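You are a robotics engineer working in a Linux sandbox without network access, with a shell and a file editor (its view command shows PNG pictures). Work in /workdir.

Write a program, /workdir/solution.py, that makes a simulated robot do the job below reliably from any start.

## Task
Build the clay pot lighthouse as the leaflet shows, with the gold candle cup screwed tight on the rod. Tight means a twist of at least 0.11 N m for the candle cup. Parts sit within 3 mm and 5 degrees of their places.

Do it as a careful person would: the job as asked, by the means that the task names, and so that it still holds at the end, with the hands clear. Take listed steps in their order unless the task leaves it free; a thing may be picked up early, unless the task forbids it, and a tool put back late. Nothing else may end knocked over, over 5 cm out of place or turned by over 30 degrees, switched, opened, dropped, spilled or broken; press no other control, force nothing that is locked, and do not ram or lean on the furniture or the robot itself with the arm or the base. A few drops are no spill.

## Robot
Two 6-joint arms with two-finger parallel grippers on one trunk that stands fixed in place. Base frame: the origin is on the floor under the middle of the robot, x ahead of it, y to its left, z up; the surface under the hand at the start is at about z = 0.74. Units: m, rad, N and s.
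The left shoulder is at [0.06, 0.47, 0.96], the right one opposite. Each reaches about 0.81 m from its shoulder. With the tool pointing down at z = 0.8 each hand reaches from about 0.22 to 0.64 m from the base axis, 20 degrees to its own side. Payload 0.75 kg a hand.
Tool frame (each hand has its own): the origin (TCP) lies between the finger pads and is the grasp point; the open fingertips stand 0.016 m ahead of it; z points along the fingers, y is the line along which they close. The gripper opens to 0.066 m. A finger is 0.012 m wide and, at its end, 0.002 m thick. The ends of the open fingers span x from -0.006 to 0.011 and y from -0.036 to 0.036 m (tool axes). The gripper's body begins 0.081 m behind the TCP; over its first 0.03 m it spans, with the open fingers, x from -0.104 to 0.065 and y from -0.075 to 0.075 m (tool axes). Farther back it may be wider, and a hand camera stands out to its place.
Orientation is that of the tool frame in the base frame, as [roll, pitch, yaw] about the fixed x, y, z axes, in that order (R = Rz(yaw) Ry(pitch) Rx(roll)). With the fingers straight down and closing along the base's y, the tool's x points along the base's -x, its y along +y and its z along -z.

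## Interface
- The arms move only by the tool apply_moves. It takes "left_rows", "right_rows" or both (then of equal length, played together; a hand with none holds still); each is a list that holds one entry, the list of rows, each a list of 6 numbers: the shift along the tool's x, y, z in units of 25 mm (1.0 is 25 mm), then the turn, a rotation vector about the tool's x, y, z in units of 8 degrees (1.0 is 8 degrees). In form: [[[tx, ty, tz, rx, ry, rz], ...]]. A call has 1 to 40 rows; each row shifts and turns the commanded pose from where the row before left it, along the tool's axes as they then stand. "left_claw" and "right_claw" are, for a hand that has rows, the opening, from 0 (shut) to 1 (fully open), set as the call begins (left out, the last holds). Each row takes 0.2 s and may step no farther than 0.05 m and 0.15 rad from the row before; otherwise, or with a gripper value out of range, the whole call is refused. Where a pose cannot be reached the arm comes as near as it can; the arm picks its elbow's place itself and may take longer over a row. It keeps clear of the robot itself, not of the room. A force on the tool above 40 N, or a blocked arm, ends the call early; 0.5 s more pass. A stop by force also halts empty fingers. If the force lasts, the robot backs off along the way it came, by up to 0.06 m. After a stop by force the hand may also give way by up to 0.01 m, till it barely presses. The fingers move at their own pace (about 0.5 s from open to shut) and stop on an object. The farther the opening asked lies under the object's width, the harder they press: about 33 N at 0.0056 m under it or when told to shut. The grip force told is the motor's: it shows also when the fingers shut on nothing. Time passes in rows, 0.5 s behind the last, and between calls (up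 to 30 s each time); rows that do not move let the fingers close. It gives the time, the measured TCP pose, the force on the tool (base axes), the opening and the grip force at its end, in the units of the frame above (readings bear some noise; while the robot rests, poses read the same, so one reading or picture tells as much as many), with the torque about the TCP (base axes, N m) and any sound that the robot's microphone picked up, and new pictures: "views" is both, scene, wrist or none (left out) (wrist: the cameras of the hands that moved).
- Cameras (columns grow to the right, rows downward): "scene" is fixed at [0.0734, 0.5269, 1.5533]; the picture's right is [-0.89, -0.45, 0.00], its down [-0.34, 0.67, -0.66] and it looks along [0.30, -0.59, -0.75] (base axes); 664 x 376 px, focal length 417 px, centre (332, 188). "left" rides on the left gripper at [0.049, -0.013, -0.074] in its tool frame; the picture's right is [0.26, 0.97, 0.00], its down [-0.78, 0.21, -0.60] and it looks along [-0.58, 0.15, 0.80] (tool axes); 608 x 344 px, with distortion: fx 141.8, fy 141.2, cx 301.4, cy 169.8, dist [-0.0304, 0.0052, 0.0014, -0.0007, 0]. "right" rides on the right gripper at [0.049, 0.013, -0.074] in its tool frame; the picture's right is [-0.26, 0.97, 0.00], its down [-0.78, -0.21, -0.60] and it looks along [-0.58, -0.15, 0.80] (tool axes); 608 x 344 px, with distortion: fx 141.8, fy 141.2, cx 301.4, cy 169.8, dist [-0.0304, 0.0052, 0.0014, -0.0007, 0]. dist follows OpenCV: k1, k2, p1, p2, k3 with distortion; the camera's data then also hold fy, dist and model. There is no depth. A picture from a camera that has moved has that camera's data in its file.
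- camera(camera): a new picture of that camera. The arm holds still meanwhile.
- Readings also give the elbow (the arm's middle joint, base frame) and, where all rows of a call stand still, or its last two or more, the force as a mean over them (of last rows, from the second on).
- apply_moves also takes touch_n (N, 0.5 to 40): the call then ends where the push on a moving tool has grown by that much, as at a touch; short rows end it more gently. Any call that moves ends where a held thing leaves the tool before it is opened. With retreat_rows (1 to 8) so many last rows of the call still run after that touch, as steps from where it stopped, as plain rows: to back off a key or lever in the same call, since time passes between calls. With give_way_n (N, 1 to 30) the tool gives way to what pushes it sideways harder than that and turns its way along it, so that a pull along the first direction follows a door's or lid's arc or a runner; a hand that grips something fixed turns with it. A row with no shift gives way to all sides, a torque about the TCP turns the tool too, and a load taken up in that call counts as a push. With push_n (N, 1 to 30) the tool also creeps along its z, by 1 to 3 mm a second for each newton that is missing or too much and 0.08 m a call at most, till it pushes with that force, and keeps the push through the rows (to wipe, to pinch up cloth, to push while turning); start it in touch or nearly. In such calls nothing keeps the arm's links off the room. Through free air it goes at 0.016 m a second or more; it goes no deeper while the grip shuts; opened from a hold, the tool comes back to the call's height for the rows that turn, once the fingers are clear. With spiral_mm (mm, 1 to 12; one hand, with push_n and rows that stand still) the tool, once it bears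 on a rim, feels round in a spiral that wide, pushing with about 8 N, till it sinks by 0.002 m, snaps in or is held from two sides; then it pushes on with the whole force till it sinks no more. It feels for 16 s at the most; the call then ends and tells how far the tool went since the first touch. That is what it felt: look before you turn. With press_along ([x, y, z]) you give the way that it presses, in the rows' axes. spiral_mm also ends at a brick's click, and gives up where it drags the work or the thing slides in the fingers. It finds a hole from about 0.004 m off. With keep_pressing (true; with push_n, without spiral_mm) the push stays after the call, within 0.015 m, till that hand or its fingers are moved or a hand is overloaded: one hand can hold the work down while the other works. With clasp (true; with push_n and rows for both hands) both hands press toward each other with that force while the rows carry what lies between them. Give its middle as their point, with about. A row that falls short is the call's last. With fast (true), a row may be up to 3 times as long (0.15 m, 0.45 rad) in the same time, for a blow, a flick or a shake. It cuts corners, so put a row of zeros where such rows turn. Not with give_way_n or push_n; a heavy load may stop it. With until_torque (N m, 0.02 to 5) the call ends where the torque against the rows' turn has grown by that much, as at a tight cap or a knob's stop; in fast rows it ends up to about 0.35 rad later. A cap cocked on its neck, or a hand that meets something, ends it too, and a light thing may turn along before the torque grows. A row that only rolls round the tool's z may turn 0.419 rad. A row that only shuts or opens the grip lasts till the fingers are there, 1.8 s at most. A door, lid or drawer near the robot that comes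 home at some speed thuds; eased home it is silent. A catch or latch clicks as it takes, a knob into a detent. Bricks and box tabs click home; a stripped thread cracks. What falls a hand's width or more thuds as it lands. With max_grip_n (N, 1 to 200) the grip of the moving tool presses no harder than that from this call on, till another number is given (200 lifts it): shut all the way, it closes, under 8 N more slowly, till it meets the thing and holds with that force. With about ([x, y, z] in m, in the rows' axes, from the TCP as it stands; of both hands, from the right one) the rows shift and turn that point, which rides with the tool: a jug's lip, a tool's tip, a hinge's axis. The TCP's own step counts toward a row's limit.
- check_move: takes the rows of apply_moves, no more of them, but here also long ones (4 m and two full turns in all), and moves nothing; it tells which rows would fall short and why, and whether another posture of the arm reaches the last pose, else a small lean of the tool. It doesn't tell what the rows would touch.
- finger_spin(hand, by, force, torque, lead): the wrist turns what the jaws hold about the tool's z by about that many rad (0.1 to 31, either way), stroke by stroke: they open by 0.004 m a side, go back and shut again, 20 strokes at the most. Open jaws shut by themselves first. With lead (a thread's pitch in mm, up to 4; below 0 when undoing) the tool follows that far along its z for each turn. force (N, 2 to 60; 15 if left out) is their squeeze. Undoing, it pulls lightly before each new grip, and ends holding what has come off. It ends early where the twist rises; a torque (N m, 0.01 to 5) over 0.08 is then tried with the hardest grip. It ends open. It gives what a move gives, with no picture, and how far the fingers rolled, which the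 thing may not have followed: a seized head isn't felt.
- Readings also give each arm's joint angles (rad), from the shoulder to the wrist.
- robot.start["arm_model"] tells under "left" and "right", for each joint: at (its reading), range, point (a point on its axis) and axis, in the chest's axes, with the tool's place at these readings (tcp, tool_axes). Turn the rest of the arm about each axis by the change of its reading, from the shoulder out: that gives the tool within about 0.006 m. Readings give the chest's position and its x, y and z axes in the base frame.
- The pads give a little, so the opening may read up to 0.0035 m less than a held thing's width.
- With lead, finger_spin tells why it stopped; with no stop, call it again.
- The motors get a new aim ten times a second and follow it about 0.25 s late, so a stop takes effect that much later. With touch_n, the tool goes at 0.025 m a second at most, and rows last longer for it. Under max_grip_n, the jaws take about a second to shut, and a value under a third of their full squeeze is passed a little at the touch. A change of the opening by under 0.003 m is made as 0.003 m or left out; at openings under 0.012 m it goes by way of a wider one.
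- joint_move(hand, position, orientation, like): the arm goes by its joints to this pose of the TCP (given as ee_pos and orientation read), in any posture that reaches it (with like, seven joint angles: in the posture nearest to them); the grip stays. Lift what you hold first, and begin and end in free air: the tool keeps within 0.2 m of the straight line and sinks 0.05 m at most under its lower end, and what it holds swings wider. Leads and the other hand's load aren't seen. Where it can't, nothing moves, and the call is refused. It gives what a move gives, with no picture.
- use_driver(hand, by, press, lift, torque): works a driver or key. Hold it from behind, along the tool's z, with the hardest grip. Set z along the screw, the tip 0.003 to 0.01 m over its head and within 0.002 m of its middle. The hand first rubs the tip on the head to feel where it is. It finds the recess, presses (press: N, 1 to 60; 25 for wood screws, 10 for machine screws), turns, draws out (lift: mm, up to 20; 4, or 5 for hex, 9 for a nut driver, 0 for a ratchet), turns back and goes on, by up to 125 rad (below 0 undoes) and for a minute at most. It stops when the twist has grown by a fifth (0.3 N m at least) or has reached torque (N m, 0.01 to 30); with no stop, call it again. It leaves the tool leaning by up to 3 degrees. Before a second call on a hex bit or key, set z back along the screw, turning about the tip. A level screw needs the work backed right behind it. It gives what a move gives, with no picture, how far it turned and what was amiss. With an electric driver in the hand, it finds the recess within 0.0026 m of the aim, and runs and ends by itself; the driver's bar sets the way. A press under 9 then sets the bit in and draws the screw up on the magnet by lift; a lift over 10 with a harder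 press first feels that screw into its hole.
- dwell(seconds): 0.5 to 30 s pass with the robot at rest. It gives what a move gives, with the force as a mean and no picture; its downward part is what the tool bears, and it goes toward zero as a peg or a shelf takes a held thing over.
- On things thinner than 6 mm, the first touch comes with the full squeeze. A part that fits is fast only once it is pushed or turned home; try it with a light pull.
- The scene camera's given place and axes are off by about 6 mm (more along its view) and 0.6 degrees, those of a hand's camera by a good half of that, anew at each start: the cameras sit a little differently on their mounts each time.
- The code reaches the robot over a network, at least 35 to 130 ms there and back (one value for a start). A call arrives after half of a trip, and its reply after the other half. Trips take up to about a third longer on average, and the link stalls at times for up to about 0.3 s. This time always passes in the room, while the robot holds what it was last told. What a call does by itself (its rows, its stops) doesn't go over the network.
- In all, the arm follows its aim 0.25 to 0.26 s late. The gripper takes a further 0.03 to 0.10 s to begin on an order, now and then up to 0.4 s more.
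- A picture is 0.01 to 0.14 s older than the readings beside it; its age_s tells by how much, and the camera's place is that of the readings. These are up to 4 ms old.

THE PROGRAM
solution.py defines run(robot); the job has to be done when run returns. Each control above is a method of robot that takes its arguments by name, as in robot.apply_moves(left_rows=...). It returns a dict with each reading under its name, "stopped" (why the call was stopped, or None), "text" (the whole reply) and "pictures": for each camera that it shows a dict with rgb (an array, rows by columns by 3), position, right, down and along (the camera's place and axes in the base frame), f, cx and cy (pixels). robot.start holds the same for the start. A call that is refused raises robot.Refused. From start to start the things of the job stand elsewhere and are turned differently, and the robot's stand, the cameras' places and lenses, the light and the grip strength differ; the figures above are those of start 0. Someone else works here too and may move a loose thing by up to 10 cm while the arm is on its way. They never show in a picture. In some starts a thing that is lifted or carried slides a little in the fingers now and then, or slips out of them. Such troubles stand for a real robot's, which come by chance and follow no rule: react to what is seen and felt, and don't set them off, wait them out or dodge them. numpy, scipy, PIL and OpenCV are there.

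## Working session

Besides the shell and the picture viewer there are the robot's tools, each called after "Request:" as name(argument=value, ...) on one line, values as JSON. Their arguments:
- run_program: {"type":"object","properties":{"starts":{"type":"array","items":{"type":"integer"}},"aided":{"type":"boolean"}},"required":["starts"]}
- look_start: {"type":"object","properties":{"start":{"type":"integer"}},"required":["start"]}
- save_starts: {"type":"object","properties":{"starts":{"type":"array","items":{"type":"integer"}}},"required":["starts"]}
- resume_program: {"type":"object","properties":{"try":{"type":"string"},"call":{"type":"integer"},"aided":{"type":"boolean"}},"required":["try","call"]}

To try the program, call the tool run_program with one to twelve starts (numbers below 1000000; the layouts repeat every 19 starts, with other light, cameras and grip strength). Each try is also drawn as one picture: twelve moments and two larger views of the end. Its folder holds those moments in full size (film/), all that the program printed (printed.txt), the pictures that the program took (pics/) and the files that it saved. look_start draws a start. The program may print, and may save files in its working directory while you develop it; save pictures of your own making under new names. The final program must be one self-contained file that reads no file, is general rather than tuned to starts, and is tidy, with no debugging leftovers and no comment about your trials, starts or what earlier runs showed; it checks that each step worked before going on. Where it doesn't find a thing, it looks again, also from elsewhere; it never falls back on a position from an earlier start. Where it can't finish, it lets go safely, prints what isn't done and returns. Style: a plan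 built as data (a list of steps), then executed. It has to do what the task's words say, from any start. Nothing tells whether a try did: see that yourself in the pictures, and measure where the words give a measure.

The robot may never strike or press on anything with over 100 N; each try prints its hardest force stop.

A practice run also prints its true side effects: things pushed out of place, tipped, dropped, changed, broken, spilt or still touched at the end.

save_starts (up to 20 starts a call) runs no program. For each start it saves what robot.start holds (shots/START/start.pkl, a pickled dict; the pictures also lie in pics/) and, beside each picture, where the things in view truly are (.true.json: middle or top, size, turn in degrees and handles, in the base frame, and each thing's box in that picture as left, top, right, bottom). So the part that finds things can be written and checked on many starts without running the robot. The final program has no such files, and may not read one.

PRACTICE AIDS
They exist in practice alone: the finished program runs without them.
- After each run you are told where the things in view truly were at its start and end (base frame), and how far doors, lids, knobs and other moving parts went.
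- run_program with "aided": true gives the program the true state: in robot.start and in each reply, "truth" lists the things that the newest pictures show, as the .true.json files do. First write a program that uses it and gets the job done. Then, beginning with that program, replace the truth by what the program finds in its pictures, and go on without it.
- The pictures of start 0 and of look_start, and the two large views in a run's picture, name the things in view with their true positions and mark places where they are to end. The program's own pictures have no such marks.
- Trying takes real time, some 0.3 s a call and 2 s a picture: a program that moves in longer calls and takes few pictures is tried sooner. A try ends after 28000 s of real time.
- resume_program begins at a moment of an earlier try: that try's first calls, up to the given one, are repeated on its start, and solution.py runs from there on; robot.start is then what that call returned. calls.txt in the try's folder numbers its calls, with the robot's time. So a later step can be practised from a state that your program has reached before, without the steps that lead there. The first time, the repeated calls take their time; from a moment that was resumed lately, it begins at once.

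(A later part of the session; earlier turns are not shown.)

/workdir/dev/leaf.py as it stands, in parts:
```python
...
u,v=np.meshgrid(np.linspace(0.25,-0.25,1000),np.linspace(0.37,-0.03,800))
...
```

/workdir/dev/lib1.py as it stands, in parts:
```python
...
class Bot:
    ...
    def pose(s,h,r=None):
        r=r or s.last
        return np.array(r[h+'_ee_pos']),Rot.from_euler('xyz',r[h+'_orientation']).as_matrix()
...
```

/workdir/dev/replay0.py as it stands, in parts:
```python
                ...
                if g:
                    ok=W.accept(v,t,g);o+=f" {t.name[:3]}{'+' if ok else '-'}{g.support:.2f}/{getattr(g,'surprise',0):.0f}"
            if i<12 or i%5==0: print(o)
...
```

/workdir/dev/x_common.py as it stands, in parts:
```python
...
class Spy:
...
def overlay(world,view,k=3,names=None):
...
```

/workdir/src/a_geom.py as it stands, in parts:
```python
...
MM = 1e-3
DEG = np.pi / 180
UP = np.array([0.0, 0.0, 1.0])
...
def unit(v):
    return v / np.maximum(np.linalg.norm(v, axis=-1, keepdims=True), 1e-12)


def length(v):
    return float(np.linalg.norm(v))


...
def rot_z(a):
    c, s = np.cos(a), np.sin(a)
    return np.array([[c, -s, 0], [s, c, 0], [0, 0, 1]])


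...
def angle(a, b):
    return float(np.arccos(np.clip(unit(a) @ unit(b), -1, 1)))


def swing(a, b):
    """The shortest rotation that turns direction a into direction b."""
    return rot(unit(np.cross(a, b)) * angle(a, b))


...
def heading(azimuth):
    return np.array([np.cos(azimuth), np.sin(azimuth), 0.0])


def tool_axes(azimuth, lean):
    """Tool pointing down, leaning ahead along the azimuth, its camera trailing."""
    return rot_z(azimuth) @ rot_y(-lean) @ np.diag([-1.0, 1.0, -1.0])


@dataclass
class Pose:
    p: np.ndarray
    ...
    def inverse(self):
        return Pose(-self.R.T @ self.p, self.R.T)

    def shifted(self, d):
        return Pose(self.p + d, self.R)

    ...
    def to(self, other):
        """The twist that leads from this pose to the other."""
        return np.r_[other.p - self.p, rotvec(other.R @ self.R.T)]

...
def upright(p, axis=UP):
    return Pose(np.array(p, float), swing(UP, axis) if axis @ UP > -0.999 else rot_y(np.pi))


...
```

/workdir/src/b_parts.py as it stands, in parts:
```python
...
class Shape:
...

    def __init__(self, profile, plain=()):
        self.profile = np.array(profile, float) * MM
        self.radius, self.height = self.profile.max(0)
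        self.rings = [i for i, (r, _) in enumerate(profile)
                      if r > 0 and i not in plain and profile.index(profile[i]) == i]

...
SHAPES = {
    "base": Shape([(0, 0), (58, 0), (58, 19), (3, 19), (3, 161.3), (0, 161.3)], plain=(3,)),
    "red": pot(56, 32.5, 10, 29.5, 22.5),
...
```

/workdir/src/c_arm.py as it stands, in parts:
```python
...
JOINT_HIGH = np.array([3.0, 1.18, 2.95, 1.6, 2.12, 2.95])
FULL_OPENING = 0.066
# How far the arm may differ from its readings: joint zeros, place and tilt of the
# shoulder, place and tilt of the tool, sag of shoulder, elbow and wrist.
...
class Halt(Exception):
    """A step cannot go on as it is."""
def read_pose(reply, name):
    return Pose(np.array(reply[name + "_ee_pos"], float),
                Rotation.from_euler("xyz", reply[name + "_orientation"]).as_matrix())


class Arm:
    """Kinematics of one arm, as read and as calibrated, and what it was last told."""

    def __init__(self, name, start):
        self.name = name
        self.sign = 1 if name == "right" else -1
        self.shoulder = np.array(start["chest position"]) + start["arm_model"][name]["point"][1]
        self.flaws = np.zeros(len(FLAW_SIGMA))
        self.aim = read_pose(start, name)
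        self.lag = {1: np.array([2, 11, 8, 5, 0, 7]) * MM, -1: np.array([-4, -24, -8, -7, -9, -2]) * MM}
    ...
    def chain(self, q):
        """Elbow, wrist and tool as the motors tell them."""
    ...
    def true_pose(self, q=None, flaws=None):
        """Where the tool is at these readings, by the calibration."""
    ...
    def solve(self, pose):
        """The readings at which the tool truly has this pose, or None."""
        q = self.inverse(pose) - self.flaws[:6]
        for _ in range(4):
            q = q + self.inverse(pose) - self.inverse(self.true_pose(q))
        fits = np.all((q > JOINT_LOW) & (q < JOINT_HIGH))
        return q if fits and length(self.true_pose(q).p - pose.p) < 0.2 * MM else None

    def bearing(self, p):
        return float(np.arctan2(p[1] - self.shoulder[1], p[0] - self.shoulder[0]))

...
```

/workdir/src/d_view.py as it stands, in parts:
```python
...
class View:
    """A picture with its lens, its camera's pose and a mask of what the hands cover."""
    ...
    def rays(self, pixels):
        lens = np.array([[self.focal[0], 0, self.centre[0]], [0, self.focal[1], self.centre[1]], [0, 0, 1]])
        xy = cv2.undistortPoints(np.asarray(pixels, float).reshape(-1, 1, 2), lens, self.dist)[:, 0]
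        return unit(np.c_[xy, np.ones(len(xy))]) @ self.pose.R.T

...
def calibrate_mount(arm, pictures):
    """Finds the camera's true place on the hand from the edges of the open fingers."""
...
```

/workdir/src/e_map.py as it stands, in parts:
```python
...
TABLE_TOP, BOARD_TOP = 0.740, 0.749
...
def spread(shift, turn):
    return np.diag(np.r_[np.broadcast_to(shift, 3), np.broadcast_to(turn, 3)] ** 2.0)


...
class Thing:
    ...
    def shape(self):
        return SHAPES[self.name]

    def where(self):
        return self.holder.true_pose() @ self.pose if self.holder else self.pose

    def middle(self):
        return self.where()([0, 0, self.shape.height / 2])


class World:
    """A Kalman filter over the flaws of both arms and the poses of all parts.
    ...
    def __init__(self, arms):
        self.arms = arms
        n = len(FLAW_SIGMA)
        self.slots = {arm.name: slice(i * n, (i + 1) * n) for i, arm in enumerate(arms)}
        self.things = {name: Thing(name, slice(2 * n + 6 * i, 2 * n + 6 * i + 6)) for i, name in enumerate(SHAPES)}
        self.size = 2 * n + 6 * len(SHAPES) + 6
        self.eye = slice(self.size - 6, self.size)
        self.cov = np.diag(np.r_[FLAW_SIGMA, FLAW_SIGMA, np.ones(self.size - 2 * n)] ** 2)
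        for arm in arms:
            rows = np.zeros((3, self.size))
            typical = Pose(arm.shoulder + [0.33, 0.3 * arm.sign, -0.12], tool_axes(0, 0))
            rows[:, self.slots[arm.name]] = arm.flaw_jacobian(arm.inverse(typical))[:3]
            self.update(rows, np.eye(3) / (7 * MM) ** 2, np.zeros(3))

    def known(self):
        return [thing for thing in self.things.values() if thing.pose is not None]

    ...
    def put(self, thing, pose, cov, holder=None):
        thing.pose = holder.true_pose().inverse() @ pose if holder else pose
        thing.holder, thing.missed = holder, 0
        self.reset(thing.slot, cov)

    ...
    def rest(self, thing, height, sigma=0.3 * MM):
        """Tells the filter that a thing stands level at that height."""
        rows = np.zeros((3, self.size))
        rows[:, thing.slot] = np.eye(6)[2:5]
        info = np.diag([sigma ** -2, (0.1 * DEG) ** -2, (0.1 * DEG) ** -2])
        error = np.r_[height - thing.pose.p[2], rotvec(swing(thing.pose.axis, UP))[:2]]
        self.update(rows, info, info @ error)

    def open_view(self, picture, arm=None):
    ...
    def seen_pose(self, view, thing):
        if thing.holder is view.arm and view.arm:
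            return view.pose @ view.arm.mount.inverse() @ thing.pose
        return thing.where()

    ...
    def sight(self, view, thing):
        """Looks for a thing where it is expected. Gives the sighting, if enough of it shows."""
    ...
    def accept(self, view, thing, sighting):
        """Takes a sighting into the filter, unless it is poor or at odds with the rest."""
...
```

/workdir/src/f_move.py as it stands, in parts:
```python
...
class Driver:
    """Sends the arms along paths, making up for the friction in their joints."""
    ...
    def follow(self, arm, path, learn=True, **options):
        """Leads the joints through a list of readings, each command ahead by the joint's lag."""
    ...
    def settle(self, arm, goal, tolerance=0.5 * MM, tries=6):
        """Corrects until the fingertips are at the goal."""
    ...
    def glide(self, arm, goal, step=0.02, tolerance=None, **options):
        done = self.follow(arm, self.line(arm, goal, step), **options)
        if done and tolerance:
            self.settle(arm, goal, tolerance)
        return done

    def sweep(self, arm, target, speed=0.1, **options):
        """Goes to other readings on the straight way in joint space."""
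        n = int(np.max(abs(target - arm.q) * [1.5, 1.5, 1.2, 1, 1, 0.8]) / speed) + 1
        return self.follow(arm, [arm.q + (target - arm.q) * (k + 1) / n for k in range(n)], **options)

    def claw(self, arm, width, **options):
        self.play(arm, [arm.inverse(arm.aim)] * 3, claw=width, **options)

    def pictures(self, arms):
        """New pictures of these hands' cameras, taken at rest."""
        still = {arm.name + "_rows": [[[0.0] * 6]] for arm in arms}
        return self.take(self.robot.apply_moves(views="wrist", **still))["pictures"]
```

```bash
cd /workdir; cat dev/leaf.py; python3 -c "
import json,glob
for i in range(19):
    T={}
    for f in glob.glob(f'shots/{i}/pics/*.true.json')+glob.glob(f'shots/{i+19}/pics/*.true.json'):
        d=json.load(open(f))
        d=d if isinstance(d,list) else d.get('things')
        for t in d: T[t['name']]=t
    b=T['lighthouse project board'];l=T['lighthouse leaflet']
    print(i,b['centre'],b['yaw'],l['centre'],l['size'],l['yaw'],l['foot_top_z'],[(k,{a:b for a,b in v.items() if a not in('name','box')}) for k,v in T.items() if not any(w in k for w in('lighthouse','pot','saucer','candle','tube'))])
"
python3 - <<'E'
import cv2,numpy as np,glob
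fs=['runs/005_start2/pics/001_left.png','runs/005_start2/pics/002_right.png','runs/005_start2/pics/002_scene.png','shots/10/pics/000_right.png']
ims=[cv2.resize(cv2.imread(f),(912,516)) for f in fs]
cv2.imwrite('tmp/o.png',np.vstack([np.hstack(ims[:2]),np.hstack(ims[2:])]))
E
```

```text
import pickle, numpy as np, cv2
L=pickle.load(open('/workdir/runs/003_start0/log.pkl','rb'))
def proj(p,P):
    d=P-p['position']; x=d@p['right'];y=d@p['down'];z=d@p['along']
    x=x/z;y=y/z
    if 'dist' in p:
        k1,k2,p1,p2,k3=p['dist'];r2=x*x+y*y;g=1+k1*r2+k2*r2*r2
        x,y=x*g+2*p1*x*y+p2*(r2+2*x*x),y*g+p1*(r2+2*y*y)+2*p2*x*y
    return p['cx']+p['f']*x,p['cy']+p.get('fy',p['f'])*y
u,v=np.meshgrid(np.linspace(0.25,-0.25,1000),np.linspace(0.37,-0.03,800))
n=np.array([0.193,0,0.265]);n/=np.linalg.norm(n)
P=np.array([0.734-0.0965,-0.008,0.749])+u[...,None]*np.array([0,1,0])+v[...,None]*n
k=0
for tag,r,c in L:
    if 'pictures' in r and 'left' in r['pictures'] and k<8:
        p=r['pictures']['left'];x,y=proj(p,P)
        cv2.imwrite(f'tmp/leaf{k}.png',cv2.remap(p['rgb'][:,:,::-1],x.astype('f4'),y.astype('f4'),cv2.INTER_CUBIC));k+=1
s=pickle.load(open('shots/13/start.pkl','rb'));p=s['pictures']['scene']
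from scipy.spatial.transform import Rotation as R
Rm=R.from_euler('z',-4,degrees=True).as_matrix()
P=(P-np.array([0.734,-0.008,0]))@Rm.T+np.array([0.70,0.01,0])
x,y=proj(p,P)
cv2.imwrite(f'tmp/leafs.png',cv2.remap(p['rgb'][:,:,::-1],x.astype('f4'),y.astype('f4'),cv2.INTER_CUBIC))
0 [0.56, -0.008, 0.744] -90.0 [0.734, -0.008, 0.882] [0.42, 0.193, 0.265] -90.0 [0.749, 1.014] [('teal t-shirt', {'centre': [0.528, -0.539, 0.772], 'corners': [[0.406, -0.518, 0.741], [0.495, -0.627, 0.758], [0.637, -0.554, 0.769], [0.514, -0.429, 0.753]], 'top_z': 0.838, 'own_corners': [[0.503, -0.566, 0.741], [0.513, -0.507, 0.741], [0.498, -0.448, 0.741], [0.572, -0.583, 0.741]], 'lies_open': 0.19, 'neck': [0.543, -0.515, 0.801]})]
1 [0.51, -0.008, 0.744] -90.0 [0.684, -0.008, 0.882] [0.42, 0.193, 0.265] -90.0 [0.749, 1.014] []
2 [0.505, -0.044, 0.744] -91.0 [0.678, -0.046, 0.882] [0.42, 0.193, 0.265] -91.0 [0.749, 1.014] []
3 [0.538, -0.014, 0.744] -89.0 [0.712, -0.012, 0.882] [0.42, 0.193, 0.265] -89.0 [0.749, 1.014] []
4 [0.473, -0.066, 0.744] -87.0 [0.647, -0.058, 0.882] [0.42, 0.193, 0.265] -87.0 [0.749, 1.014] [('teal t-shirt', {'centre': [0.428, -0.639, 0.772], 'corners': [[0.306, -0.618, 0.741], [0.395, -0.727, 0.758], [0.537, -0.654, 0.769], [0.414, -0.529, 0.753]], 'top_z': 0.838, 'own_corners': [[0.403, -0.666, 0.741], [0.413, -0.607, 0.741], [0.398, -0.548, 0.741], [0.472, -0.683, 0.741]], 'lies_open': 0.19, 'neck': [0.443, -0.615, 0.801]})]
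5 [0.465, -0.052, 0.744] -87.0 [0.638, -0.042, 0.882] [0.42, 0.193, 0.265] -87.0 [0.749, 1.014] [('teal t-shirt', {'centre': [0.428, -0.539, 0.772], 'corners': [[0.306, -0.518, 0.741], [0.395, -0.627, 0.758], [0.537, -0.554, 0.769], [0.414, -0.429, 0.753]], 'top_z': 0.838, 'own_corners': [[0.403, -0.566, 0.741], [0.413, -0.507, 0.741], [0.398, -0.448, 0.741], [0.472, -0.583, 0.741]], 'lies_open': 0.19, 'neck': [0.443, -0.515, 0.801]})]
6 [0.56, -0.058, 0.744] -90.0 [0.734, -0.058, 0.882] [0.42, 0.193, 0.265] -90.0 [0.749, 1.014] []
7 [0.46, 0.042, 0.744] -90.0 [0.634, 0.042, 0.882] [0.42, 0.193, 0.265] -90.0 [0.749, 1.014] [('teal t-shirt', {'centre': [0.428, -0.488, 0.772], 'corners': [[0.306, -0.468, 0.741], [0.395, -0.577, 0.758], [0.537, -0.504, 0.769], [0.414, -0.379, 0.753]], 'top_z': 0.838, 'own_corners': [[0.403, -0.516, 0.741], [0.414, -0.457, 0.741], [0.398, -0.398, 0.741], [0.473, -0.533, 0.741]], 'lies_open': 0.19, 'neck': [0.443, -0.465, 0.801]})]
8 [0.57, -0.043, 0.744] -93.0 [0.744, -0.052, 0.882] [0.42, 0.193, 0.265] -93.0 [0.749, 1.014] []
9 [0.519, -0.058, 0.744] -93.0 [0.693, -0.067, 0.882] [0.42, 0.193, 0.265] -93.0 [0.749, 1.014] [('teal t-shirt', {'centre': [0.478, -0.538, 0.772], 'corners': [[0.356, -0.518, 0.741], [0.445, -0.627, 0.758], [0.587, -0.554, 0.769], [0.464, -0.429, 0.753]], 'top_z': 0.838, 'own_corners': [[0.453, -0.566, 0.741], [0.464, -0.507, 0.741], [0.448, -0.448, 0.741], [0.523, -0.583, 0.741]], 'lies_open': 0.19, 'neck': [0.493, -0.515, 0.801]})]
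10 [0.514, -0.101, 0.744] -86.0 [0.688, -0.089, 0.882] [0.42, 0.193, 0.265] -86.0 [0.749, 1.014] [('teal t-shirt', {'centre': [0.478, -0.689, 0.772], 'corners': [[0.356, -0.668, 0.741], [0.445, -0.777, 0.758], [0.587, -0.704, 0.769], [0.464, -0.579, 0.753]], 'top_z': 0.838, 'own_corners': [[0.453, -0.716, 0.741], [0.463, -0.657, 0.741], [0.448, -0.598, 0.741], [0.522, -0.733, 0.741]], 'lies_open': 0.19, 'neck': [0.493, -0.665, 0.801]})]
11 [0.532, 0.021, 0.744] -93.0 [0.706, 0.011, 0.882] [0.42, 0.193, 0.265] -93.0 [0.749, 1.014] []
12 [0.527, -0.124, 0.744] -88.0 [0.701, -0.119, 0.882] [0.42, 0.193, 0.265] -88.0 [0.749, 1.014] [('teal t-shirt', {'centre': [0.478, -0.639, 0.772], 'corners': [[0.356, -0.618, 0.741], [0.445, -0.727, 0.758], [0.587, -0.654, 0.769], [0.464, -0.529, 0.753]], 'top_z': 0.838, 'own_corners': [[0.453, -0.666, 0.741], [0.463, -0.607, 0.741], [0.448, -0.548, 0.741], [0.522, -0.683, 0.741]], 'lies_open': 0.19, 'neck': [0.493, -0.615, 0.801]})]
13 [0.525, 0.019, 0.744] -94.0 [0.699, 0.006, 0.882] [0.42, 0.193, 0.265] -94.0 [0.749, 1.014] []
14 [0.56, -0.008, 0.744] -90.0 [0.734, -0.008, 0.882] [0.42, 0.193, 0.265] -90.0 [0.749, 1.014] [('teal t-shirt', {'centre': [0.528, -0.539, 0.772], 'corners': [[0.406, -0.518, 0.741], [0.495, -0.627, 0.758], [0.637, -0.554, 0.769], [0.514, -0.429, 0.753]], 'top_z': 0.838, 'own_corners': [[0.503, -0.566, 0.741], [0.513, -0.507, 0.741], [0.498, -0.448, 0.741], [0.572, -0.583, 0.741]], 'lies_open': 0.19, 'neck': [0.543, -0.515, 0.801]})]
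15 [0.567, -0.127, 0.744] -89.0 [0.74, -0.124, 0.882] [0.42, 0.193, 0.265] -89.0 [0.749, 1.014] [('teal t-shirt', {'centre': [0.528, -0.639, 0.772], 'corners': [[0.406, -0.618, 0.741], [0.495, -0.727, 0.758], [0.637, -0.654, 0.769], [0.514, -0.529, 0.753]], 'top_z': 0.838, 'own_corners': [[0.503, -0.666, 0.741], [0.513, -0.607, 0.741], [0.498, -0.548, 0.741], [0.572, -0.683, 0.741]], 'lies_open': 0.19, 'neck': [0.543, -0.615, 0.801]})]
16 [0.51, 0.092, 0.744] -90.0 [0.684, 0.092, 0.882] [0.42, 0.193, 0.265] -90.0 [0.749, 1.014] [('teal t-shirt', {'centre': [0.478, -0.439, 0.772], 'corners': [[0.356, -0.418, 0.741], [0.445, -0.527, 0.758], [0.587, -0.454, 0.769], [0.464, -0.329, 0.753]], 'top_z': 0.838, 'own_corners': [[0.453, -0.466, 0.741], [0.463, -0.407, 0.741], [0.448, -0.348, 0.741], [0.522, -0.483, 0.741]], 'lies_open': 0.19, 'neck': [0.493, -0.415, 0.801]})]
17 [0.56, 0.042, 0.744] -90.0 [0.734, 0.042, 0.882] [0.42, 0.193, 0.265] -90.0 [0.749, 1.014] [('teal t-shirt', {'centre': [0.528, -0.488, 0.772], 'corners': [[0.406, -0.468, 0.741], [0.495, -0.577, 0.758], [0.637, -0.504, 0.769], [0.514, -0.379, 0.753]], 'top_z': 0.838, 'own_corners': [[0.503, -0.516, 0.741], [0.514, -0.457, 0.741], [0.498, -0.398, 0.741], [0.573, -0.533, 0.741]], 'lies_open': 0.19, 'neck': [0.543, -0.465, 0.801]})]
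18 [0.51, -0.008, 0.744] -90.0 [0.684, -0.008, 0.882] [0.42, 0.193, 0.265] -90.0 [0.749, 1.014] [('teal t-shirt', {'centre': [0.478, -0.539, 0.772], 'corners': [[0.356, -0.518, 0.741], [0.445, -0.627, 0.758], [0.587, -0.554, 0.769], [0.464, -0.429, 0.753]], 'top_z': 0.838, 'own_corners': [[0.453, -0.566, 0.741], [0.463, -0.507, 0.741], [0.448, -0.448, 0.741], [0.522, -0.583, 0.741]], 'lies_open': 0.19, 'neck': [0.493, -0.515, 0.801]})]
```

View /workdir/tmp/o.png

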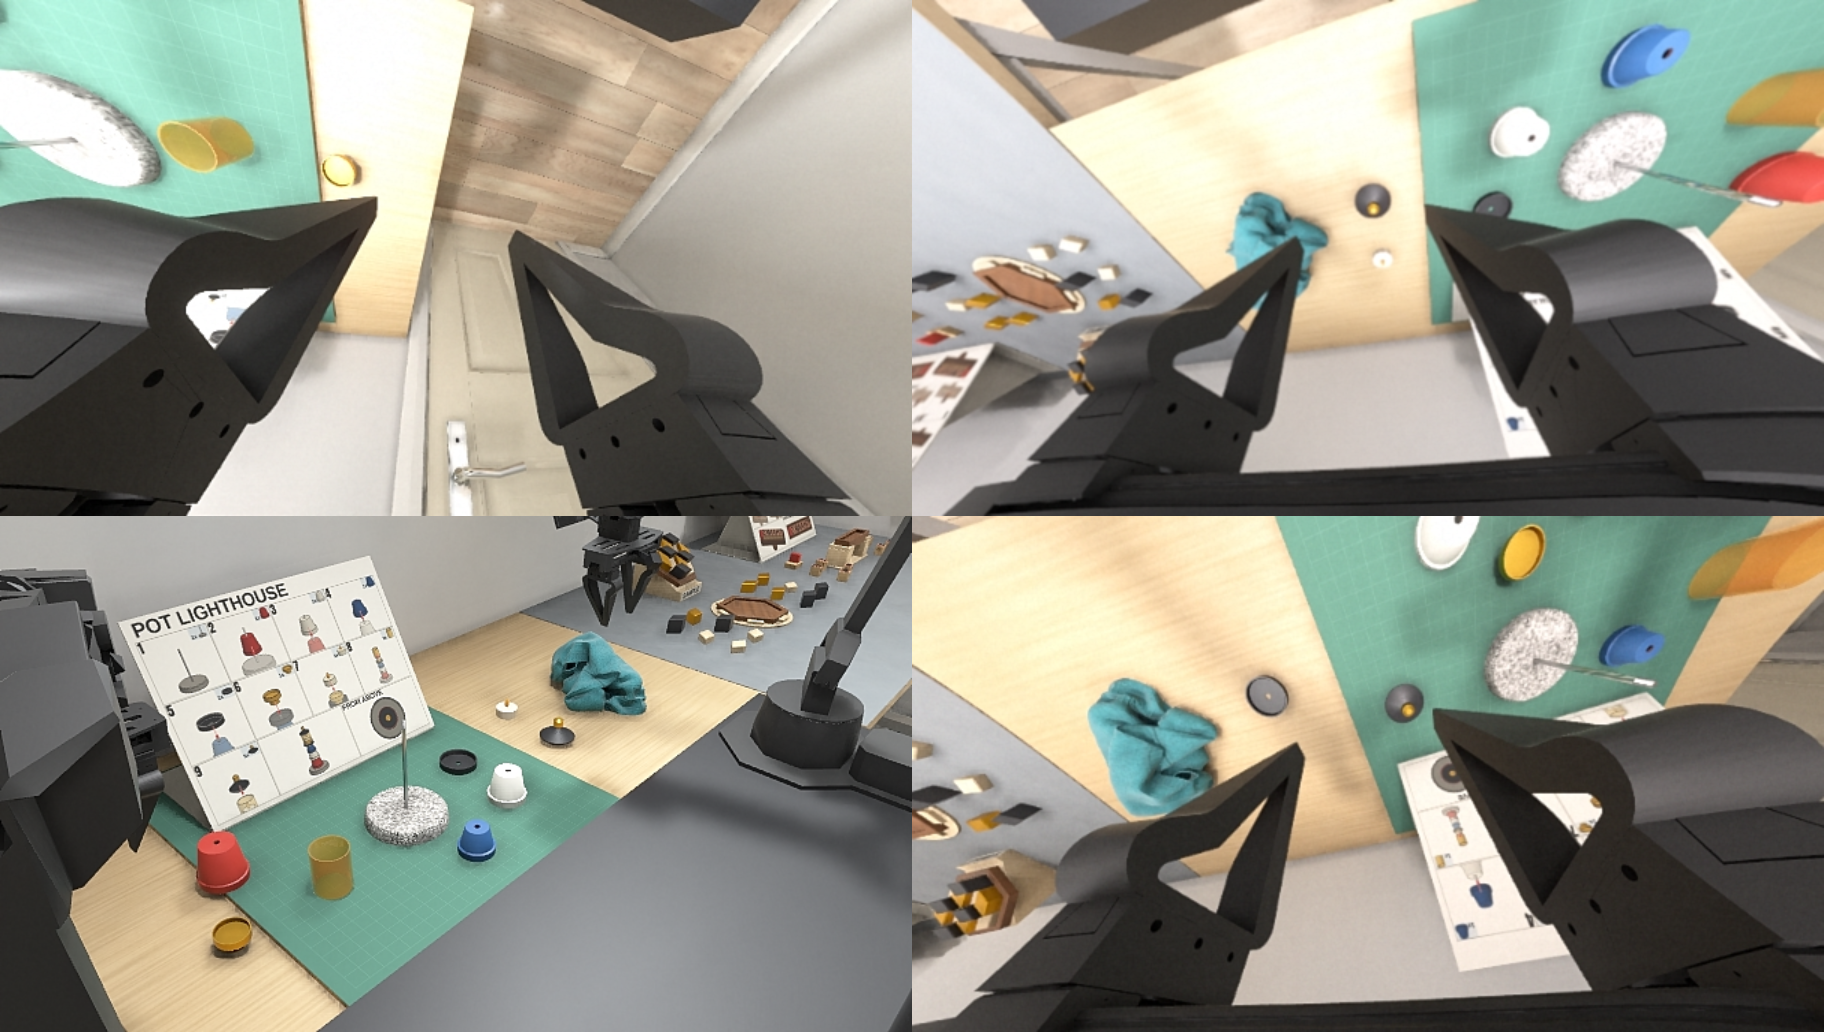

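```bash
cd /workdir; cat > dev/load.py <<'E'
import glob
for f in sorted(glob.glob('/workdir/src/*.py'))+['/workdir/dev/x_common.py']: exec(compile(open(f).read(),f,'exec'))
E
python3 - <<'E'
exec(open('/workdir/dev/load.py').read())
L=pickle.load(open('/workdir/runs/005_start2/log.pkl','rb'))
v=View(L[2][1]['pictures']['scene'])
print(v.raw.shape,v.pose.p)
k=v.raw.shape[1]/912
for z in(0.8,0.82,0.833,0.85):
    r=v.rays(np.array([[315,1031-516],[614,800-516],[755,695-516]])*k)
    print(z,v.pose.p+r*((z-v.pose.p[2])/r[:,2])[:,None])
for i in(1,2):
  for n in('left','right'):
    if n in L[i][1]['pictures']:
        v=View(L[i][1]['pictures'][n]);px=np.array([[672,40],[752,24],[560,3]] if n=='left' else [[1065-912,52],[1025-912,8],[1230-912,3]])/1.5
        r=v.rays(px)
        for z in(0.75,0.8,0.833): print(n,z,v.pose.p+r*((z-v.pose.p[2])/r[:,2])[:,None])
print(L[0][1].keys());print(L[0][1]['text'][:3000])
E
```

```text
(376, 664, 3) [-0.165  0.495  1.357]
0.8 [[ 0.221  0.277  0.8  ]
 [ 0.226 -0.234  0.8  ]
 [ 0.223 -0.679  0.8  ]]
0.82 [[ 0.207  0.285  0.82 ]
 [ 0.212 -0.208  0.82 ]
 [ 0.209 -0.637  0.82 ]]
0.833 [[ 0.198  0.29   0.833]
 [ 0.203 -0.191  0.833]
 [ 0.2   -0.609  0.833]]
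0.85 [[ 0.187  0.297  0.85 ]
 [ 0.191 -0.169  0.85 ]
 [ 0.188 -0.573  0.85 ]]
left 0.75 [[0.161 0.585 0.75 ]
 [0.129 0.657 0.75 ]
 [0.17  0.45  0.75 ]]
left 0.8 [[0.181 0.551 0.8  ]
 [0.154 0.612 0.8  ]
 [0.188 0.437 0.8  ]]
left 0.833 [[0.193 0.528 0.833]
 [0.17  0.582 0.833]
 [0.2   0.428 0.833]]
right 0.75 [[ 0.146 -0.68   0.75 ]
 [ 0.113 -0.683  0.75 ]
 [ 0.163 -0.477  0.75 ]]
right 0.8 [[ 0.168 -0.631  0.8  ]
 [ 0.139 -0.634  0.8  ]
 [ 0.182 -0.46   0.8  ]]
right 0.833 [[ 0.182 -0.599  0.833]
 [ 0.157 -0.601  0.833]
 [ 0.195 -0.449  0.833]]
dict_keys(['stopped', 'text', 'clock', 'left_ee_pos', 'left_orientation', 'left_contact_force', 'left_moment', 'left_width', 'left_grasp_force', 'left_joint angles', 'left_elbow', 'right_ee_pos', 'right_orientation', 'right_contact_force', 'right_moment', 'right_width', 'right_grasp_force', 'right_joint angles', 'right_elbow', 'chest position', 'chest axes', 'truth', 'pictures', 'arm_model'])
clock: 0.0
left_ee_pos: [0.3174, 0.1574, 1.0404]
left_orientation: [3.133, -0.007, 3.142]
left_contact_force: [-1.1, 0.4, 0.4]
left_moment: [0.04, 0.0, 0.04]
left_width: 0.066
left_grasp_force: 0.0
left_joint angles: [0.881, 0.164, 0.0, 1.428, 0.0, 1.562, 0.88]
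left_elbow: [0.1279, 0.3871, 1.246]
right_ee_pos: [0.3082, -0.1743, 1.0634]
right_orientation: [-3.137, -0.008, -3.138]
right_contact_force: [-0.3, 0.2, 0.2]
right_moment: [0.0, 0.02, 0.0]
right_width: 0.066
right_grasp_force: 0.1
right_joint angles: [0.871, 0.096, 0.0, 1.44, 0.003, 1.616, 0.867]
right_elbow: [0.1169, -0.4018, 1.2529]
chest position: [-0.0001, 0.0, 0.96]
chest axes: [[1.0, 0.0004, 0.0], [-0.0004, 1.0, 0.0], [0.0, 0.0, 1.0]]
```

```bash
cd /workdir; cat > src/g_room.py <<'E'


# ---------------------------------------------------------------- keeping clear

BOARD_HALF = np.array([0.28, 0.26])
# Balls (x, y, z, radius) that fill a finger, y counted from its pad, and the hand.
FINGER_BALLS = np.array([(-1, 1, 15, 1.5), (7.5, 1, 15, 1.5), (-4, 3, 2, 3), (8, 5, 2, 5), (-9, 6, -14, 5),
                         (10, 9, -14, 8), (-14, 11, -32, 9), (10, 14, -32, 14), (-13, 18, -56, 16),
                         (16, 18, -56, 18)]) * MM
HAND_BALLS = np.array([(x, y, -98, 19) for x in (-14, 14) for y in (-58, -29, 0, 29, 58)]
                      + [(49, 0, -76, 24), (45, 0, -104, 24), (-50, 0, -106, 26), (-80, 0, -106, 28),
                         (0, 0, -128, 38), (0, 0, -164, 36), (0, 0, -200, 42)]) * MM


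class Post:
    """An obstacle in the shape of a cylinder."""

    def __init__(self, pose, radius, height):
        self.pose, self.radius, self.height = pose, radius, height

    def distance(self, points):
        local = (points - self.pose.p) @ self.pose.R
        out = np.hypot(local[..., 0], local[..., 1]) - self.radius
        up = abs(local[..., 2] - self.height / 2) - self.height / 2
        return np.hypot(np.maximum(out, 0), np.maximum(up, 0)) + np.minimum(np.maximum(out, up), 0)


class Block:
    """An obstacle bounded by planes, each a point and an outward normal in the block's frame."""

    def __init__(self, pose, faces):
        points, normals = np.array(faces, float).transpose(1, 0, 2)
        self.normals = unit(normals) @ pose.R.T
        self.offsets = (pose(points) * self.normals).sum(1)

    def distance(self, points):
        return (points @ self.normals.T - self.offsets).max(-1)


def posts_of(thing):
    pose, shape = thing.where(), thing.shape
    return [Post(pose @ upright([0, 0, low]), radius, high - low) for radius, low, high in shape.posts]


class Room:
    """The obstacles that one arm has to keep clear of, as they stand now."""

    def __init__(self, world, arm, skip=(), other_arm=True, load=None):
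        self.arm = arm
        board, origin = world.board, upright([0, 0, 0])
        (a, b), sides = BOARD_HALF, [((0, 0.21, 0), (0, 1, 0)), ((0, -0.21, 0), (0, -1, 0))]
        self.floor = [Block(origin, [((0, 0, TABLE_TOP), UP)]),
                      Block(board, [((0, 0, 0), UP), ((a, b, 0), (0, 1, 0)), ((-a, -b, 0), (-1, 0, 0)),
                                    ((-a, -b, 0), (0, -1, 0))])]
        self.solids = [Block(origin, [((0.2, 0, 0.835), UP), ((0.2, 0, 0.835), (1, 0, 0))]),
                       Block(board, [((0.075, 0, 0), (-0.265, 0, 0.193)), ((0, 0, 0.27), UP)] + sides),
                       *world.clutter]
        for thing in world.known():
            if not thing.holder and thing not in skip:
                self.solids += posts_of(thing)
        self.load = load or [(t.shape, t.pose) for t in world.known() if t.holder is arm]
        self.rival = None
        for other in world.arms:
            if other is not arm and other_arm:
                self.rival = balls_of(other, other.q, other.width,
                                      [(t.shape, t.pose) for t in world.known() if t.holder is other])

    def gap(self, q, width=None, floor=True):
        """The least distance between the arm, with its load, and anything else."""
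        centres, radii = balls_of(self.arm, q, self.arm.width if width is None else width, self.load)
        gap = min((solid.distance(centres) - radii).min() for solid in self.solids + self.floor * floor)
        if self.rival:
            gap = min(gap, (cdist(centres, self.rival[0]) - radii[:, None] - self.rival[1]).min() - 5 * MM)
        return gap

    def route(self, goal, margin=0.025):
        """Readings by which the arm gets to the goal through free air, or None."""
        arm = self.arm
        nodes = [arm.q, goal]
        for end in (arm.q, goal):
            pose = arm.true_pose(end)
            back = -heading(arm.bearing(pose.p))
            nodes += [arm.solve(pose.shifted(rise * UP + draw * back))
                      for rise, draw in ((0.04, 0), (0.09, 0.02), (0.15, 0.05), (0.02, 0.06), (0.08, 0.1))]
        for pan in np.linspace(arm.sign * arm.q[0], arm.sign * goal[0], 3):
            nodes += [arm.solve(Pose(arm.shoulder * [1, 1, 0] + far * heading(pan) + z * UP, tool_axes(pan, 15 * DEG)))
                      for far in (0.28, 0.38, 0.48) for z in (0.93, 1.02, 1.12)]
        nodes = [q for q in nodes if q is not None]
        slack = [self.gap(q) for q in nodes[:2]]
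        nodes = np.array(nodes[:2] + [q for q in nodes[2:] if self.gap(q) > min(margin, min(slack) + 5 * MM)])
        ends = [arm.true_pose(q).p for q in nodes[:2]]

        def free(a, b):
            for q in joint_line(nodes[a], nodes[b], 0.05):
                p = arm.true_pose(q).p
                if self.gap(q) < min(margin, *(g + 0.15 * length(p - e) - 2 * MM for g, e in zip(slack, ends))):
                    return False
            return True

        cost, checked = cdist(nodes * JOINT_PACE, nodes * JOINT_PACE) + 0.1, set()
        while True:
            total, before = dijkstra(cost, indices=1, return_predecessors=True)
            if not np.isfinite(total[0]):
                return None
            way = [0]
            while way[-1] != 1:
                way.append(before[way[-1]])
            for a, b in zip(way, way[1:]):
                if (a, b) not in checked and not free(a, b):
                    cost[a, b] = cost[b, a] = 0
                    break
                checked.add((a, b))
            else:
                return nodes[way]


def balls_of(arm, q, width, load=()):
    """Centres and radii of balls that fill the arm and what it holds."""
    tool = arm.true_pose(q)
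    elbow, wrist, _ = arm.chain(q)
    finger = FINGER_BALLS + [0, width / 2, 0, 0]
    balls = np.vstack([finger, finger * [1, -1, 1, 1], HAND_BALLS]
                      + [np.c_[pose(shape.hull), np.zeros(len(shape.hull))] for shape, pose in load])
    links = elbow + np.linspace(0, 0.85, 6)[:, None] * (wrist - elbow)
    return np.vstack([tool(balls[:, :3]), links]), np.r_[balls[:, 3], np.full(len(links), 0.045)]
E
python3 - <<'E'
import re
p='/workdir/src/a_geom.py';s=open(p).read()
s=s.replace("from scipy.spatial.transform import Rotation","from scipy.sparse.csgraph import dijkstra\nfrom scipy.spatial.distance import cdist\nfrom scipy.spatial.transform import Rotation")
open(p,'w').write(s)
p='/workdir/src/b_parts.py';s=open(p).read()
s=s.replace('''    def __init__(self, profile, plain=()):
        self.profile = np.array(profile, float) * MM
        self.radius, self.height = self.profile.max(0)
''','''    def __init__(self, profile, plain=(), posts=None):
        self.profile = np.array(profile, float) * MM
        self.radius, self.height = self.profile.max(0)
        self.posts = np.array(posts) * MM if posts else [(self.radius, 0, self.height)]
        self.hull = np.array([radius * heading(a) + z * UP for radius, *ends in self.posts for z in ends
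                              for a in np.arange(12) * np.pi / 6])
''')
s=s.replace('''(3, 161.3), (0, 161.3)], plain=(3,))''','''(3, 161.3), (0, 161.3)], plain=(3,),
                  posts=[(60, 0, 19), (6, 19, 162)])''')
open(p,'w').write(s)
p='/workdir/src/c_arm.py';s=open(p).read()
s=s.replace("FULL_OPENING = 0.066\n","JOINT_PACE = np.array([1.5, 1.5, 1.2, 1, 1, 0.8])\nFULL_OPENING = 0.066\n")
s=s.replace('''class Arm:
''','''def joint_line(start, end, step):
    n = int(np.max(abs(end - start) * JOINT_PACE) / step) + 1
    return [start + (end - start) * (k + 1) / n for k in range(n)]


class Arm:
''')
open(p,'w').write(s)
p='/workdir/src/e_map.py';s=open(p).read()
s=s.replace("@dataclass\nclass Thing:","@dataclass(eq=False)\nclass Thing:")
s=s.replace("        self.arms = arms\n","        self.arms = arms\n        self.board, self.clutter = None, []\n")
open(p,'w').write(s)
p='/workdir/src/f_move.py';s=open(p).read()
a=s.index("    def sweep(");b=s.index("    def claw(")
s=s[:a]+'''    def sweep(self, arm, corners, speed=0.12, **options):
        """Goes through a list of readings on straight ways in joint space."""
        path = [q for a, b in zip(corners, corners[1:]) for q in joint_line(a, b, speed)]
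        return self.follow(arm, path, **options)

'''+s[b:]
open(p,'w').write(s)
E
cat > dev/mk.sh <<'E'
#!/bin/bash
# usage: mk.sh extra files -> solution.py
cd /workdir; cat src/*.py "$@" > solution.py; python3 -m py_compile solution.py && wc -l solution.py
E
chmod +x dev/mk.sh
cat > dev/x1.py <<'E'

TIP=np.array([0.003,0,0.016])
GRIP={'red':42,'white':34,'blue':27,'saucer':4.5,'cup':14.5,'candle':12,'tube':45,'roof':30,'base':40}
class X:
    def __init__(s,robot):
        s.spy=Spy(robot);s.D=Driver(s.spy);s.arms=s.D.arms;s.W=World(s.arms);s.A={a.name:a for a in s.arms};s.k=0;s.views=[]
        for a in s.arms: calibrate_mount(a,[robot.start['pictures'][a.name]])
    def seed(s):
        T=s.spy.T;W=s.W
        b=T['board'];W.board=Pose(np.array([*b['centre'][:2],BOARD_TOP]),rot_z((b['yaw']+90)*DEG))
        for n,t in W.things.items():
            if n in T and t.pose is None:
                W.put(t,upright([*T[n]['centre'][:2],T[n]['foot_top_z'][0]]),spread(3*MM,1*DEG));W.rest(t,T[n]['foot_top_z'][0])
    def look(s,arms,names=None,tag=''):
        pics=s.D.pictures(arms)
        for a in arms:
            v=s.W.open_view(pics[a.name],a);o=f'  look {len(s.spy.log)-1} {a.name[0]} {tag}'
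            for t in sorted(s.W.known(),key=lambda t:(t.holder is not a,angle(t.middle()-v.pose.p,v.pose.axis))):
                if names and t.name not in names: continue
                g=s.W.sight(v,t)
                if g:
                    ok=s.W.accept(v,t,g);o+=f" {t.name[:3]}{'+' if ok else '-'}{g.support:.2f}/{getattr(g,'surprise',0):.0f}"
            print(o)
            cv2.imwrite(f'ov_{len(s.spy.log)-1:03d}_{a.name}.jpg',overlay(s.W,v))
            s.views.append((len(s.spy.log)-1,a.name,tag,(v.pose.p,v.pose.R),{t.name:(s.W.seen_pose(v,t).p,t.where().R) for t in s.W.known()},np.packbits(v.mask)))
    def travel(s,a,pose,**kw):
        q=a.solve(pose)
        if q is None: raise Halt('unreachable %s'%pose.p)
        r=Room(s.W,a).route(q)
        if r is None: raise Halt('no route')
        s.D.sweep(a,r,**kw)
    def home(s,a): s.travel(a,Pose(np.array([0.33,-0.38*a.sign,1.0]),tool_axes(0,0)))
    def rep(s,a,goal,tag):
        e=a.true_pose().to(goal);print(f'  {tag} err mm',e[:3]*1e3,'deg',e[3:]/DEG,'F',a.force,'w',a.width,'calls',len(s.spy.log)-1)
    def truth(s,n):
        t=s.spy.T[n];th=s.W.things[n];print('  truth',n,t['centre'],t.get('tilt'),t['foot_top_z'],'est',th.where().p*1e3,th.where().axis)
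    def gp(s,t,az,lean,h=None,tip=TIP):
        R=tool_axes(az,lean);return Pose(t.pose([0,0,(h or GRIP[t.name])*MM])-R@tip,R)
    def pick(s,a,n,lean,daz=0,force=None,tip=TIP,lift=0.06):
        t=s.W.things[n];az=a.bearing(t.pose.p)+daz;g=lambda:s.gp(t,az,lean,tip=tip)
        rise=t.shape.height-GRIP[n]*MM
        s.travel(a,g().shifted((rise+0.05)*UP),claw=FULL_OPENING);s.look([a])
        G=g().shifted((rise+0.012)*UP);s.D.glide(a,G,tolerance=1*MM);s.rep(a,G,'hover');s.look([a])
        G=g();s.D.glide(a,G,step=0.008);s.rep(a,G,'down');s.D.settle(a,G,0.7*MM);s.rep(a,G,'settled');s.look([a],[n]);s.truth(n)
        s.D.claw(a,0,max_grip_n=force or 12);s.D.claw(a,0);s.rep(a,G,'shut');print('  grip',s.spy.log[-1][2][a.name+'_grasp_force'])
        rel=a.true_pose().inverse()@t.pose;print('  rel',rel.p*1e3,rel.axis)
        s.W.put(t,t.pose,spread(2*MM,3*DEG),a)
        s.D.glide(a,a.true_pose().shifted(lift*UP),step=0.01);s.look([a]);print('  rel',t.pose.p*1e3,t.pose.axis,a.width);s.truth(n)
    def carry_pose(s,a,t,p,daz=0):
        w=t.where();R=swing(w.axis,UP)@a.true_pose().R
        R=rot_z(a.bearing(p)+daz-np.arctan2(-R[0,1],R[1,1]))@R
        return Pose(p-R@t.pose.p,R)
    def observer(s,o,target,dist=0.12,lean=35*DEG,dz=0.0):
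        az=o.bearing(target);s.travel(o,Pose(target-dist*heading(az)+dz*UP,tool_axes(az,lean)))
    def save(s):
        s.spy.save();pickle.dump(s.views,open('views.pkl','wb'))
E
cat > dev/x1a.py <<'E'
def run(robot):
    x=X(robot);W=x.W;D=x.D;L,R=x.arms;T=W.things
    try:
        x.seed()
        for a in x.arms: x.home(a)
        x.spy.camera(camera='scene');D.pictures(x.arms);x.seed();x.look(x.arms)
        base=T['base']
        for n,a,o,lean,seat in(('red',L,R,32,19),('white',R,L,25,75),('blue',R,L,25,110),('saucer',R,L,25,145)):
            print('=====',n);t=T[n]
            x.pick(a,n,lean*DEG)
            top=lambda dz:base.pose([0,0,0.1613+dz])
            x.travel(a,x.carry_pose(a,t,top(0.03)))
            x.observer(o,top(-0.03),0.13,40*DEG);x.look([a,o],tag='under')
            x.observer(o,top(0.0),0.10,35*DEG);x.look([a,o],tag='under')
            G=x.carry_pose(a,t,top(0.006));D.glide(a,G,tolerance=1*MM);x.rep(a,G,'over');x.look([a,o]);print('  rel',t.pose.p*1e3,t.pose.axis,a.width)
            inner=t.shape.height-0.005 if n!='saucer' else 0
            for dz in(0.004,0.002):
                G=x.carry_pose(a,t,top(dz-inner));D.glide(a,G,step=0.008);x.rep(a,G,'in');D.settle(a,G,0.4*MM);x.rep(a,G,'settled');x.look([a,o],[n,'base'])
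            x.truth(n);x.truth('base')
            G=x.carry_pose(a,t,top(-0.015-inner));D.glide(a,G,step=0.003,learn=False);x.rep(a,G,'through');x.look([a,o],[n,'base']);x.truth(n);x.truth('base')
            if a.true_pose().p[2]-G.p[2]>0.008: print('blocked');break
            z=-0.015-inner
            for k in range(20):
                z=max(z-0.015,seat*MM-0.1613+0.012) if z>seat*MM-0.1613+0.0125 else z-0.004
                G=x.carry_pose(a,t,top(z));D.glide(a,G,step=0.005,learn=False);x.rep(a,G,'down %.0f'%(z*1e3+161.3))
                if a.true_pose().p[2]-G.p[2]>0.005: break
            x.look([a,o]);x.truth(n);x.truth('base')
            w=t.where();D.claw(a,min(a.width+0.016,FULL_OPENING));W.put(t,w,spread(2*MM,2*DEG));x.look([a,o]);x.truth(n)
            D.glide(a,a.true_pose().shifted(-0.07*a.true_pose().axis-0.02*heading(a.bearing(w.p))),claw=FULL_OPENING);x.look([a,o]);x.truth(n);x.truth('base')
            x.home(a);x.home(o)
    except Exception:
        import traceback;print(traceback.format_exc())
    finally:
        x.save()
E
dev/mk.sh dev/x_common.py dev/x1.py dev/x1a.py
```

```text
1030 solution.py
```

```bash
cd /workdir; cat > dev/mock.py <<'E'
import sys,os,pickle,copy
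os.makedirs('/workdir/tmp/mock',exist_ok=True);os.chdir('/workdir/tmp/mock')
exec(compile(open('/workdir/solution.py').read(),'solution.py','exec'))
class Mock:
    Refused=ValueError
    def __init__(s):
        L=pickle.load(open('/workdir/runs/005_start2/log.pkl','rb'));s.start=L[0][1]
        T={}
        for _,r,_ in L:
            for t in r.get('truth',[]): T[t['name']]=t
        s.start['truth']=list(T.values());s.P={n:read_pose(s.start,n) for n in('left','right')};s.w={'left':.066,'right':.066}
    def reply(s):
        r=dict(s.start)
        for n in s.P: r[n+'_ee_pos']=s.P[n].p;r[n+'_orientation']=Rotation.from_matrix(s.P[n].R).as_euler('xyz');r[n+'_width']=s.w[n]
        del r['arm_model']
        r['pictures']={k:{**v,'rgb':v['rgb']*0} for k,v in r['pictures'].items()}
        return r
    def apply_moves(s,**k):
        for n in s.P:
            for row in k.get(n+'_rows',[[]])[0]:
                s.P[n]=s.P[n]@Pose(np.array(row[:3])*.025,rot(np.array(row[3:])*8*DEG))
            if n+'_claw' in k: s.w[n]=max(k[n+'_claw']*.066,.045)
        return s.reply()
    def __getattr__(s,k): return lambda **kw:s.reply()
run(Mock())
E
time python3 dev/mock.py 2>&1 | grep -v look | cut -c1-150 | tail -30
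```

```text
===== red
Traceback (most recent call last):
  File "solution.py", line 1006, in run
  File "solution.py", line 983, in pick
  File "solution.py", line 770, in glide
  File "solution.py", line 757, in line
Halt: a pose is out of reach

real	0m1.326s
user	0m1.411s
sys	0m0.239s
```

```bash
cd /workdir; python3 - <<'E'
exec(open('/workdir/dev/load.py').read())
s=pickle.load(open('/workdir/shots/0/start.pkl','rb'));a=Arm('right',s)
ds=np.arange(0.26,0.76,0.04)
print('     ',' '.join('%7.2f'%d for d in ds))
for z in(0.75,0.79,0.82,0.86,0.9,0.93,0.96,1.0):
    o=[]
    for d in ds:
        ok=[l for l in range(-20,70) if a.solve(Pose(a.shoulder*[1,1,0]+d*heading(0.7)+z*UP-tool_axes(0.7,l*DEG)@[0.003,0,0.016],tool_axes(0.7,l*DEG))) is not None]
        o.append('%3d..%2d'%(ok[0],ok[-1]) if ok else '      -')
    print('%.2f '%z,' '.join(o))
print(s['arm_model']['right']['range'])
E
```

```text
         0.26    0.30    0.34    0.38    0.42    0.46    0.50    0.54    0.58    0.62    0.66    0.70    0.74
0.75  -20.. 6 -20.. 9 -20..12 -20..15 -20..18 -20..21 -20..24 -13..27  -3..31   8..35  19..39  33..44       -
0.79  -20..14 -20..15 -20..17 -20..20 -20..22 -20..25 -20..28 -15..31  -4..34   7..37  18..41  30..46  45..51
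0.82  -20..20 -20..20 -20..22 -20..23 -20..25 -20..28 -20..30 -15..33  -4..36   7..39  17..43  29..47  42..52
0.86  -20..29 -20..28 -20..28 -20..29 -20..30 -20..32 -20..34 -13..37  -2..39   8..42  19..46  30..50  42..55
0.90  -20..38 -20..36 -20..35 -20..35 -20..36 -20..37 -20..39 -11..41   0..43  11..46  21..49  32..53  43..57
0.93  -20..46 -20..42 -20..40 -20..39 -20..40 -20..41 -20..42  -8..44   3..46  13..48  23..51  34..55  45..59
0.96  -20..53 -20..48 -20..45 -20..44 -20..44 -20..44 -17..45  -5..47   6..49  16..51  26..54  36..57  47..62
1.00  -20..61 -20..55 -20..52 -20..50 -20..49 -20..49 -12..50  -1..51  10..53  20..55  29..57  40..61  51..65
[[-3.05433, 3.05433], [-1.81514, 1.22173], [0.0, 0.0], [0.03491, 3.10669], [-3.05433, 3.05433], [-1.8326, 2.19911], [-3.05433, 3.05433]]
```

```bash
cd /workdir; sed -i "s/GRIP={'red':42,/GRIP={'red':46,/" dev/x1.py; sed -i "s/(('red',L,R,32,19),('white',R,L,25,75),('blue',R,L,25,110),('saucer',R,L,25,145))/(('red',L,R,25,19),('white',R,L,15,75),('blue',R,L,15,110),('saucer',R,L,15,145))/" dev/x1a.py; dev/mk.sh dev/x_common.py dev/x1.py dev/x1a.py; time python3 dev/mock.py 2>&1 | grep -v look | cut -c1-150 | tail -30
```

```text
1030 solution.py
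===== red
  hover err mm [ 0.322 -0.002  0.527] deg [-0.043 -0.056  0.035] F [-1.1  0.4  0.4] w 0.066 calls 12
  down err mm [ 0.013 -0.008  0.16 ] deg [ 0.003  0.004 -0.   ] F [-1.1  0.4  0.4] w 0.066 calls 14
  settled err mm [ 0.013 -0.008  0.16 ] deg [ 0.003  0.004 -0.   ] F [-1.1  0.4  0.4] w 0.066 calls 14
  truth red [0.504, 0.202, 0.777] 0 [0.749, 0.805] est [504. 202. 749.] [0. 0. 1.]
  shut err mm [ 0.013 -0.008  0.16 ] deg [ 0.003  0.004 -0.   ] F [-1.1  0.4  0.4] w 0.045 calls 17
  grip 0.0
  rel [22.364  0.    57.55 ] [-0.423 -0.    -0.906]
  rel [22.364  0.    57.55 ] [-0.423 -0.    -0.906] 0.045
  truth red [0.504, 0.202, 0.777] 0 [0.749, 0.805] est [504.374 201.774 809.973] [-0.002  0.001  1.   ]
Traceback (most recent call last):
  File "solution.py", line 1009, in run
  File "solution.py", line 994, in observer
  File "solution.py", line 968, in travel
Halt: unreachable [ 0.341 -0.141  0.88 ]

real	0m1.559s
user	0m1.610s
sys	0m0.265s
```

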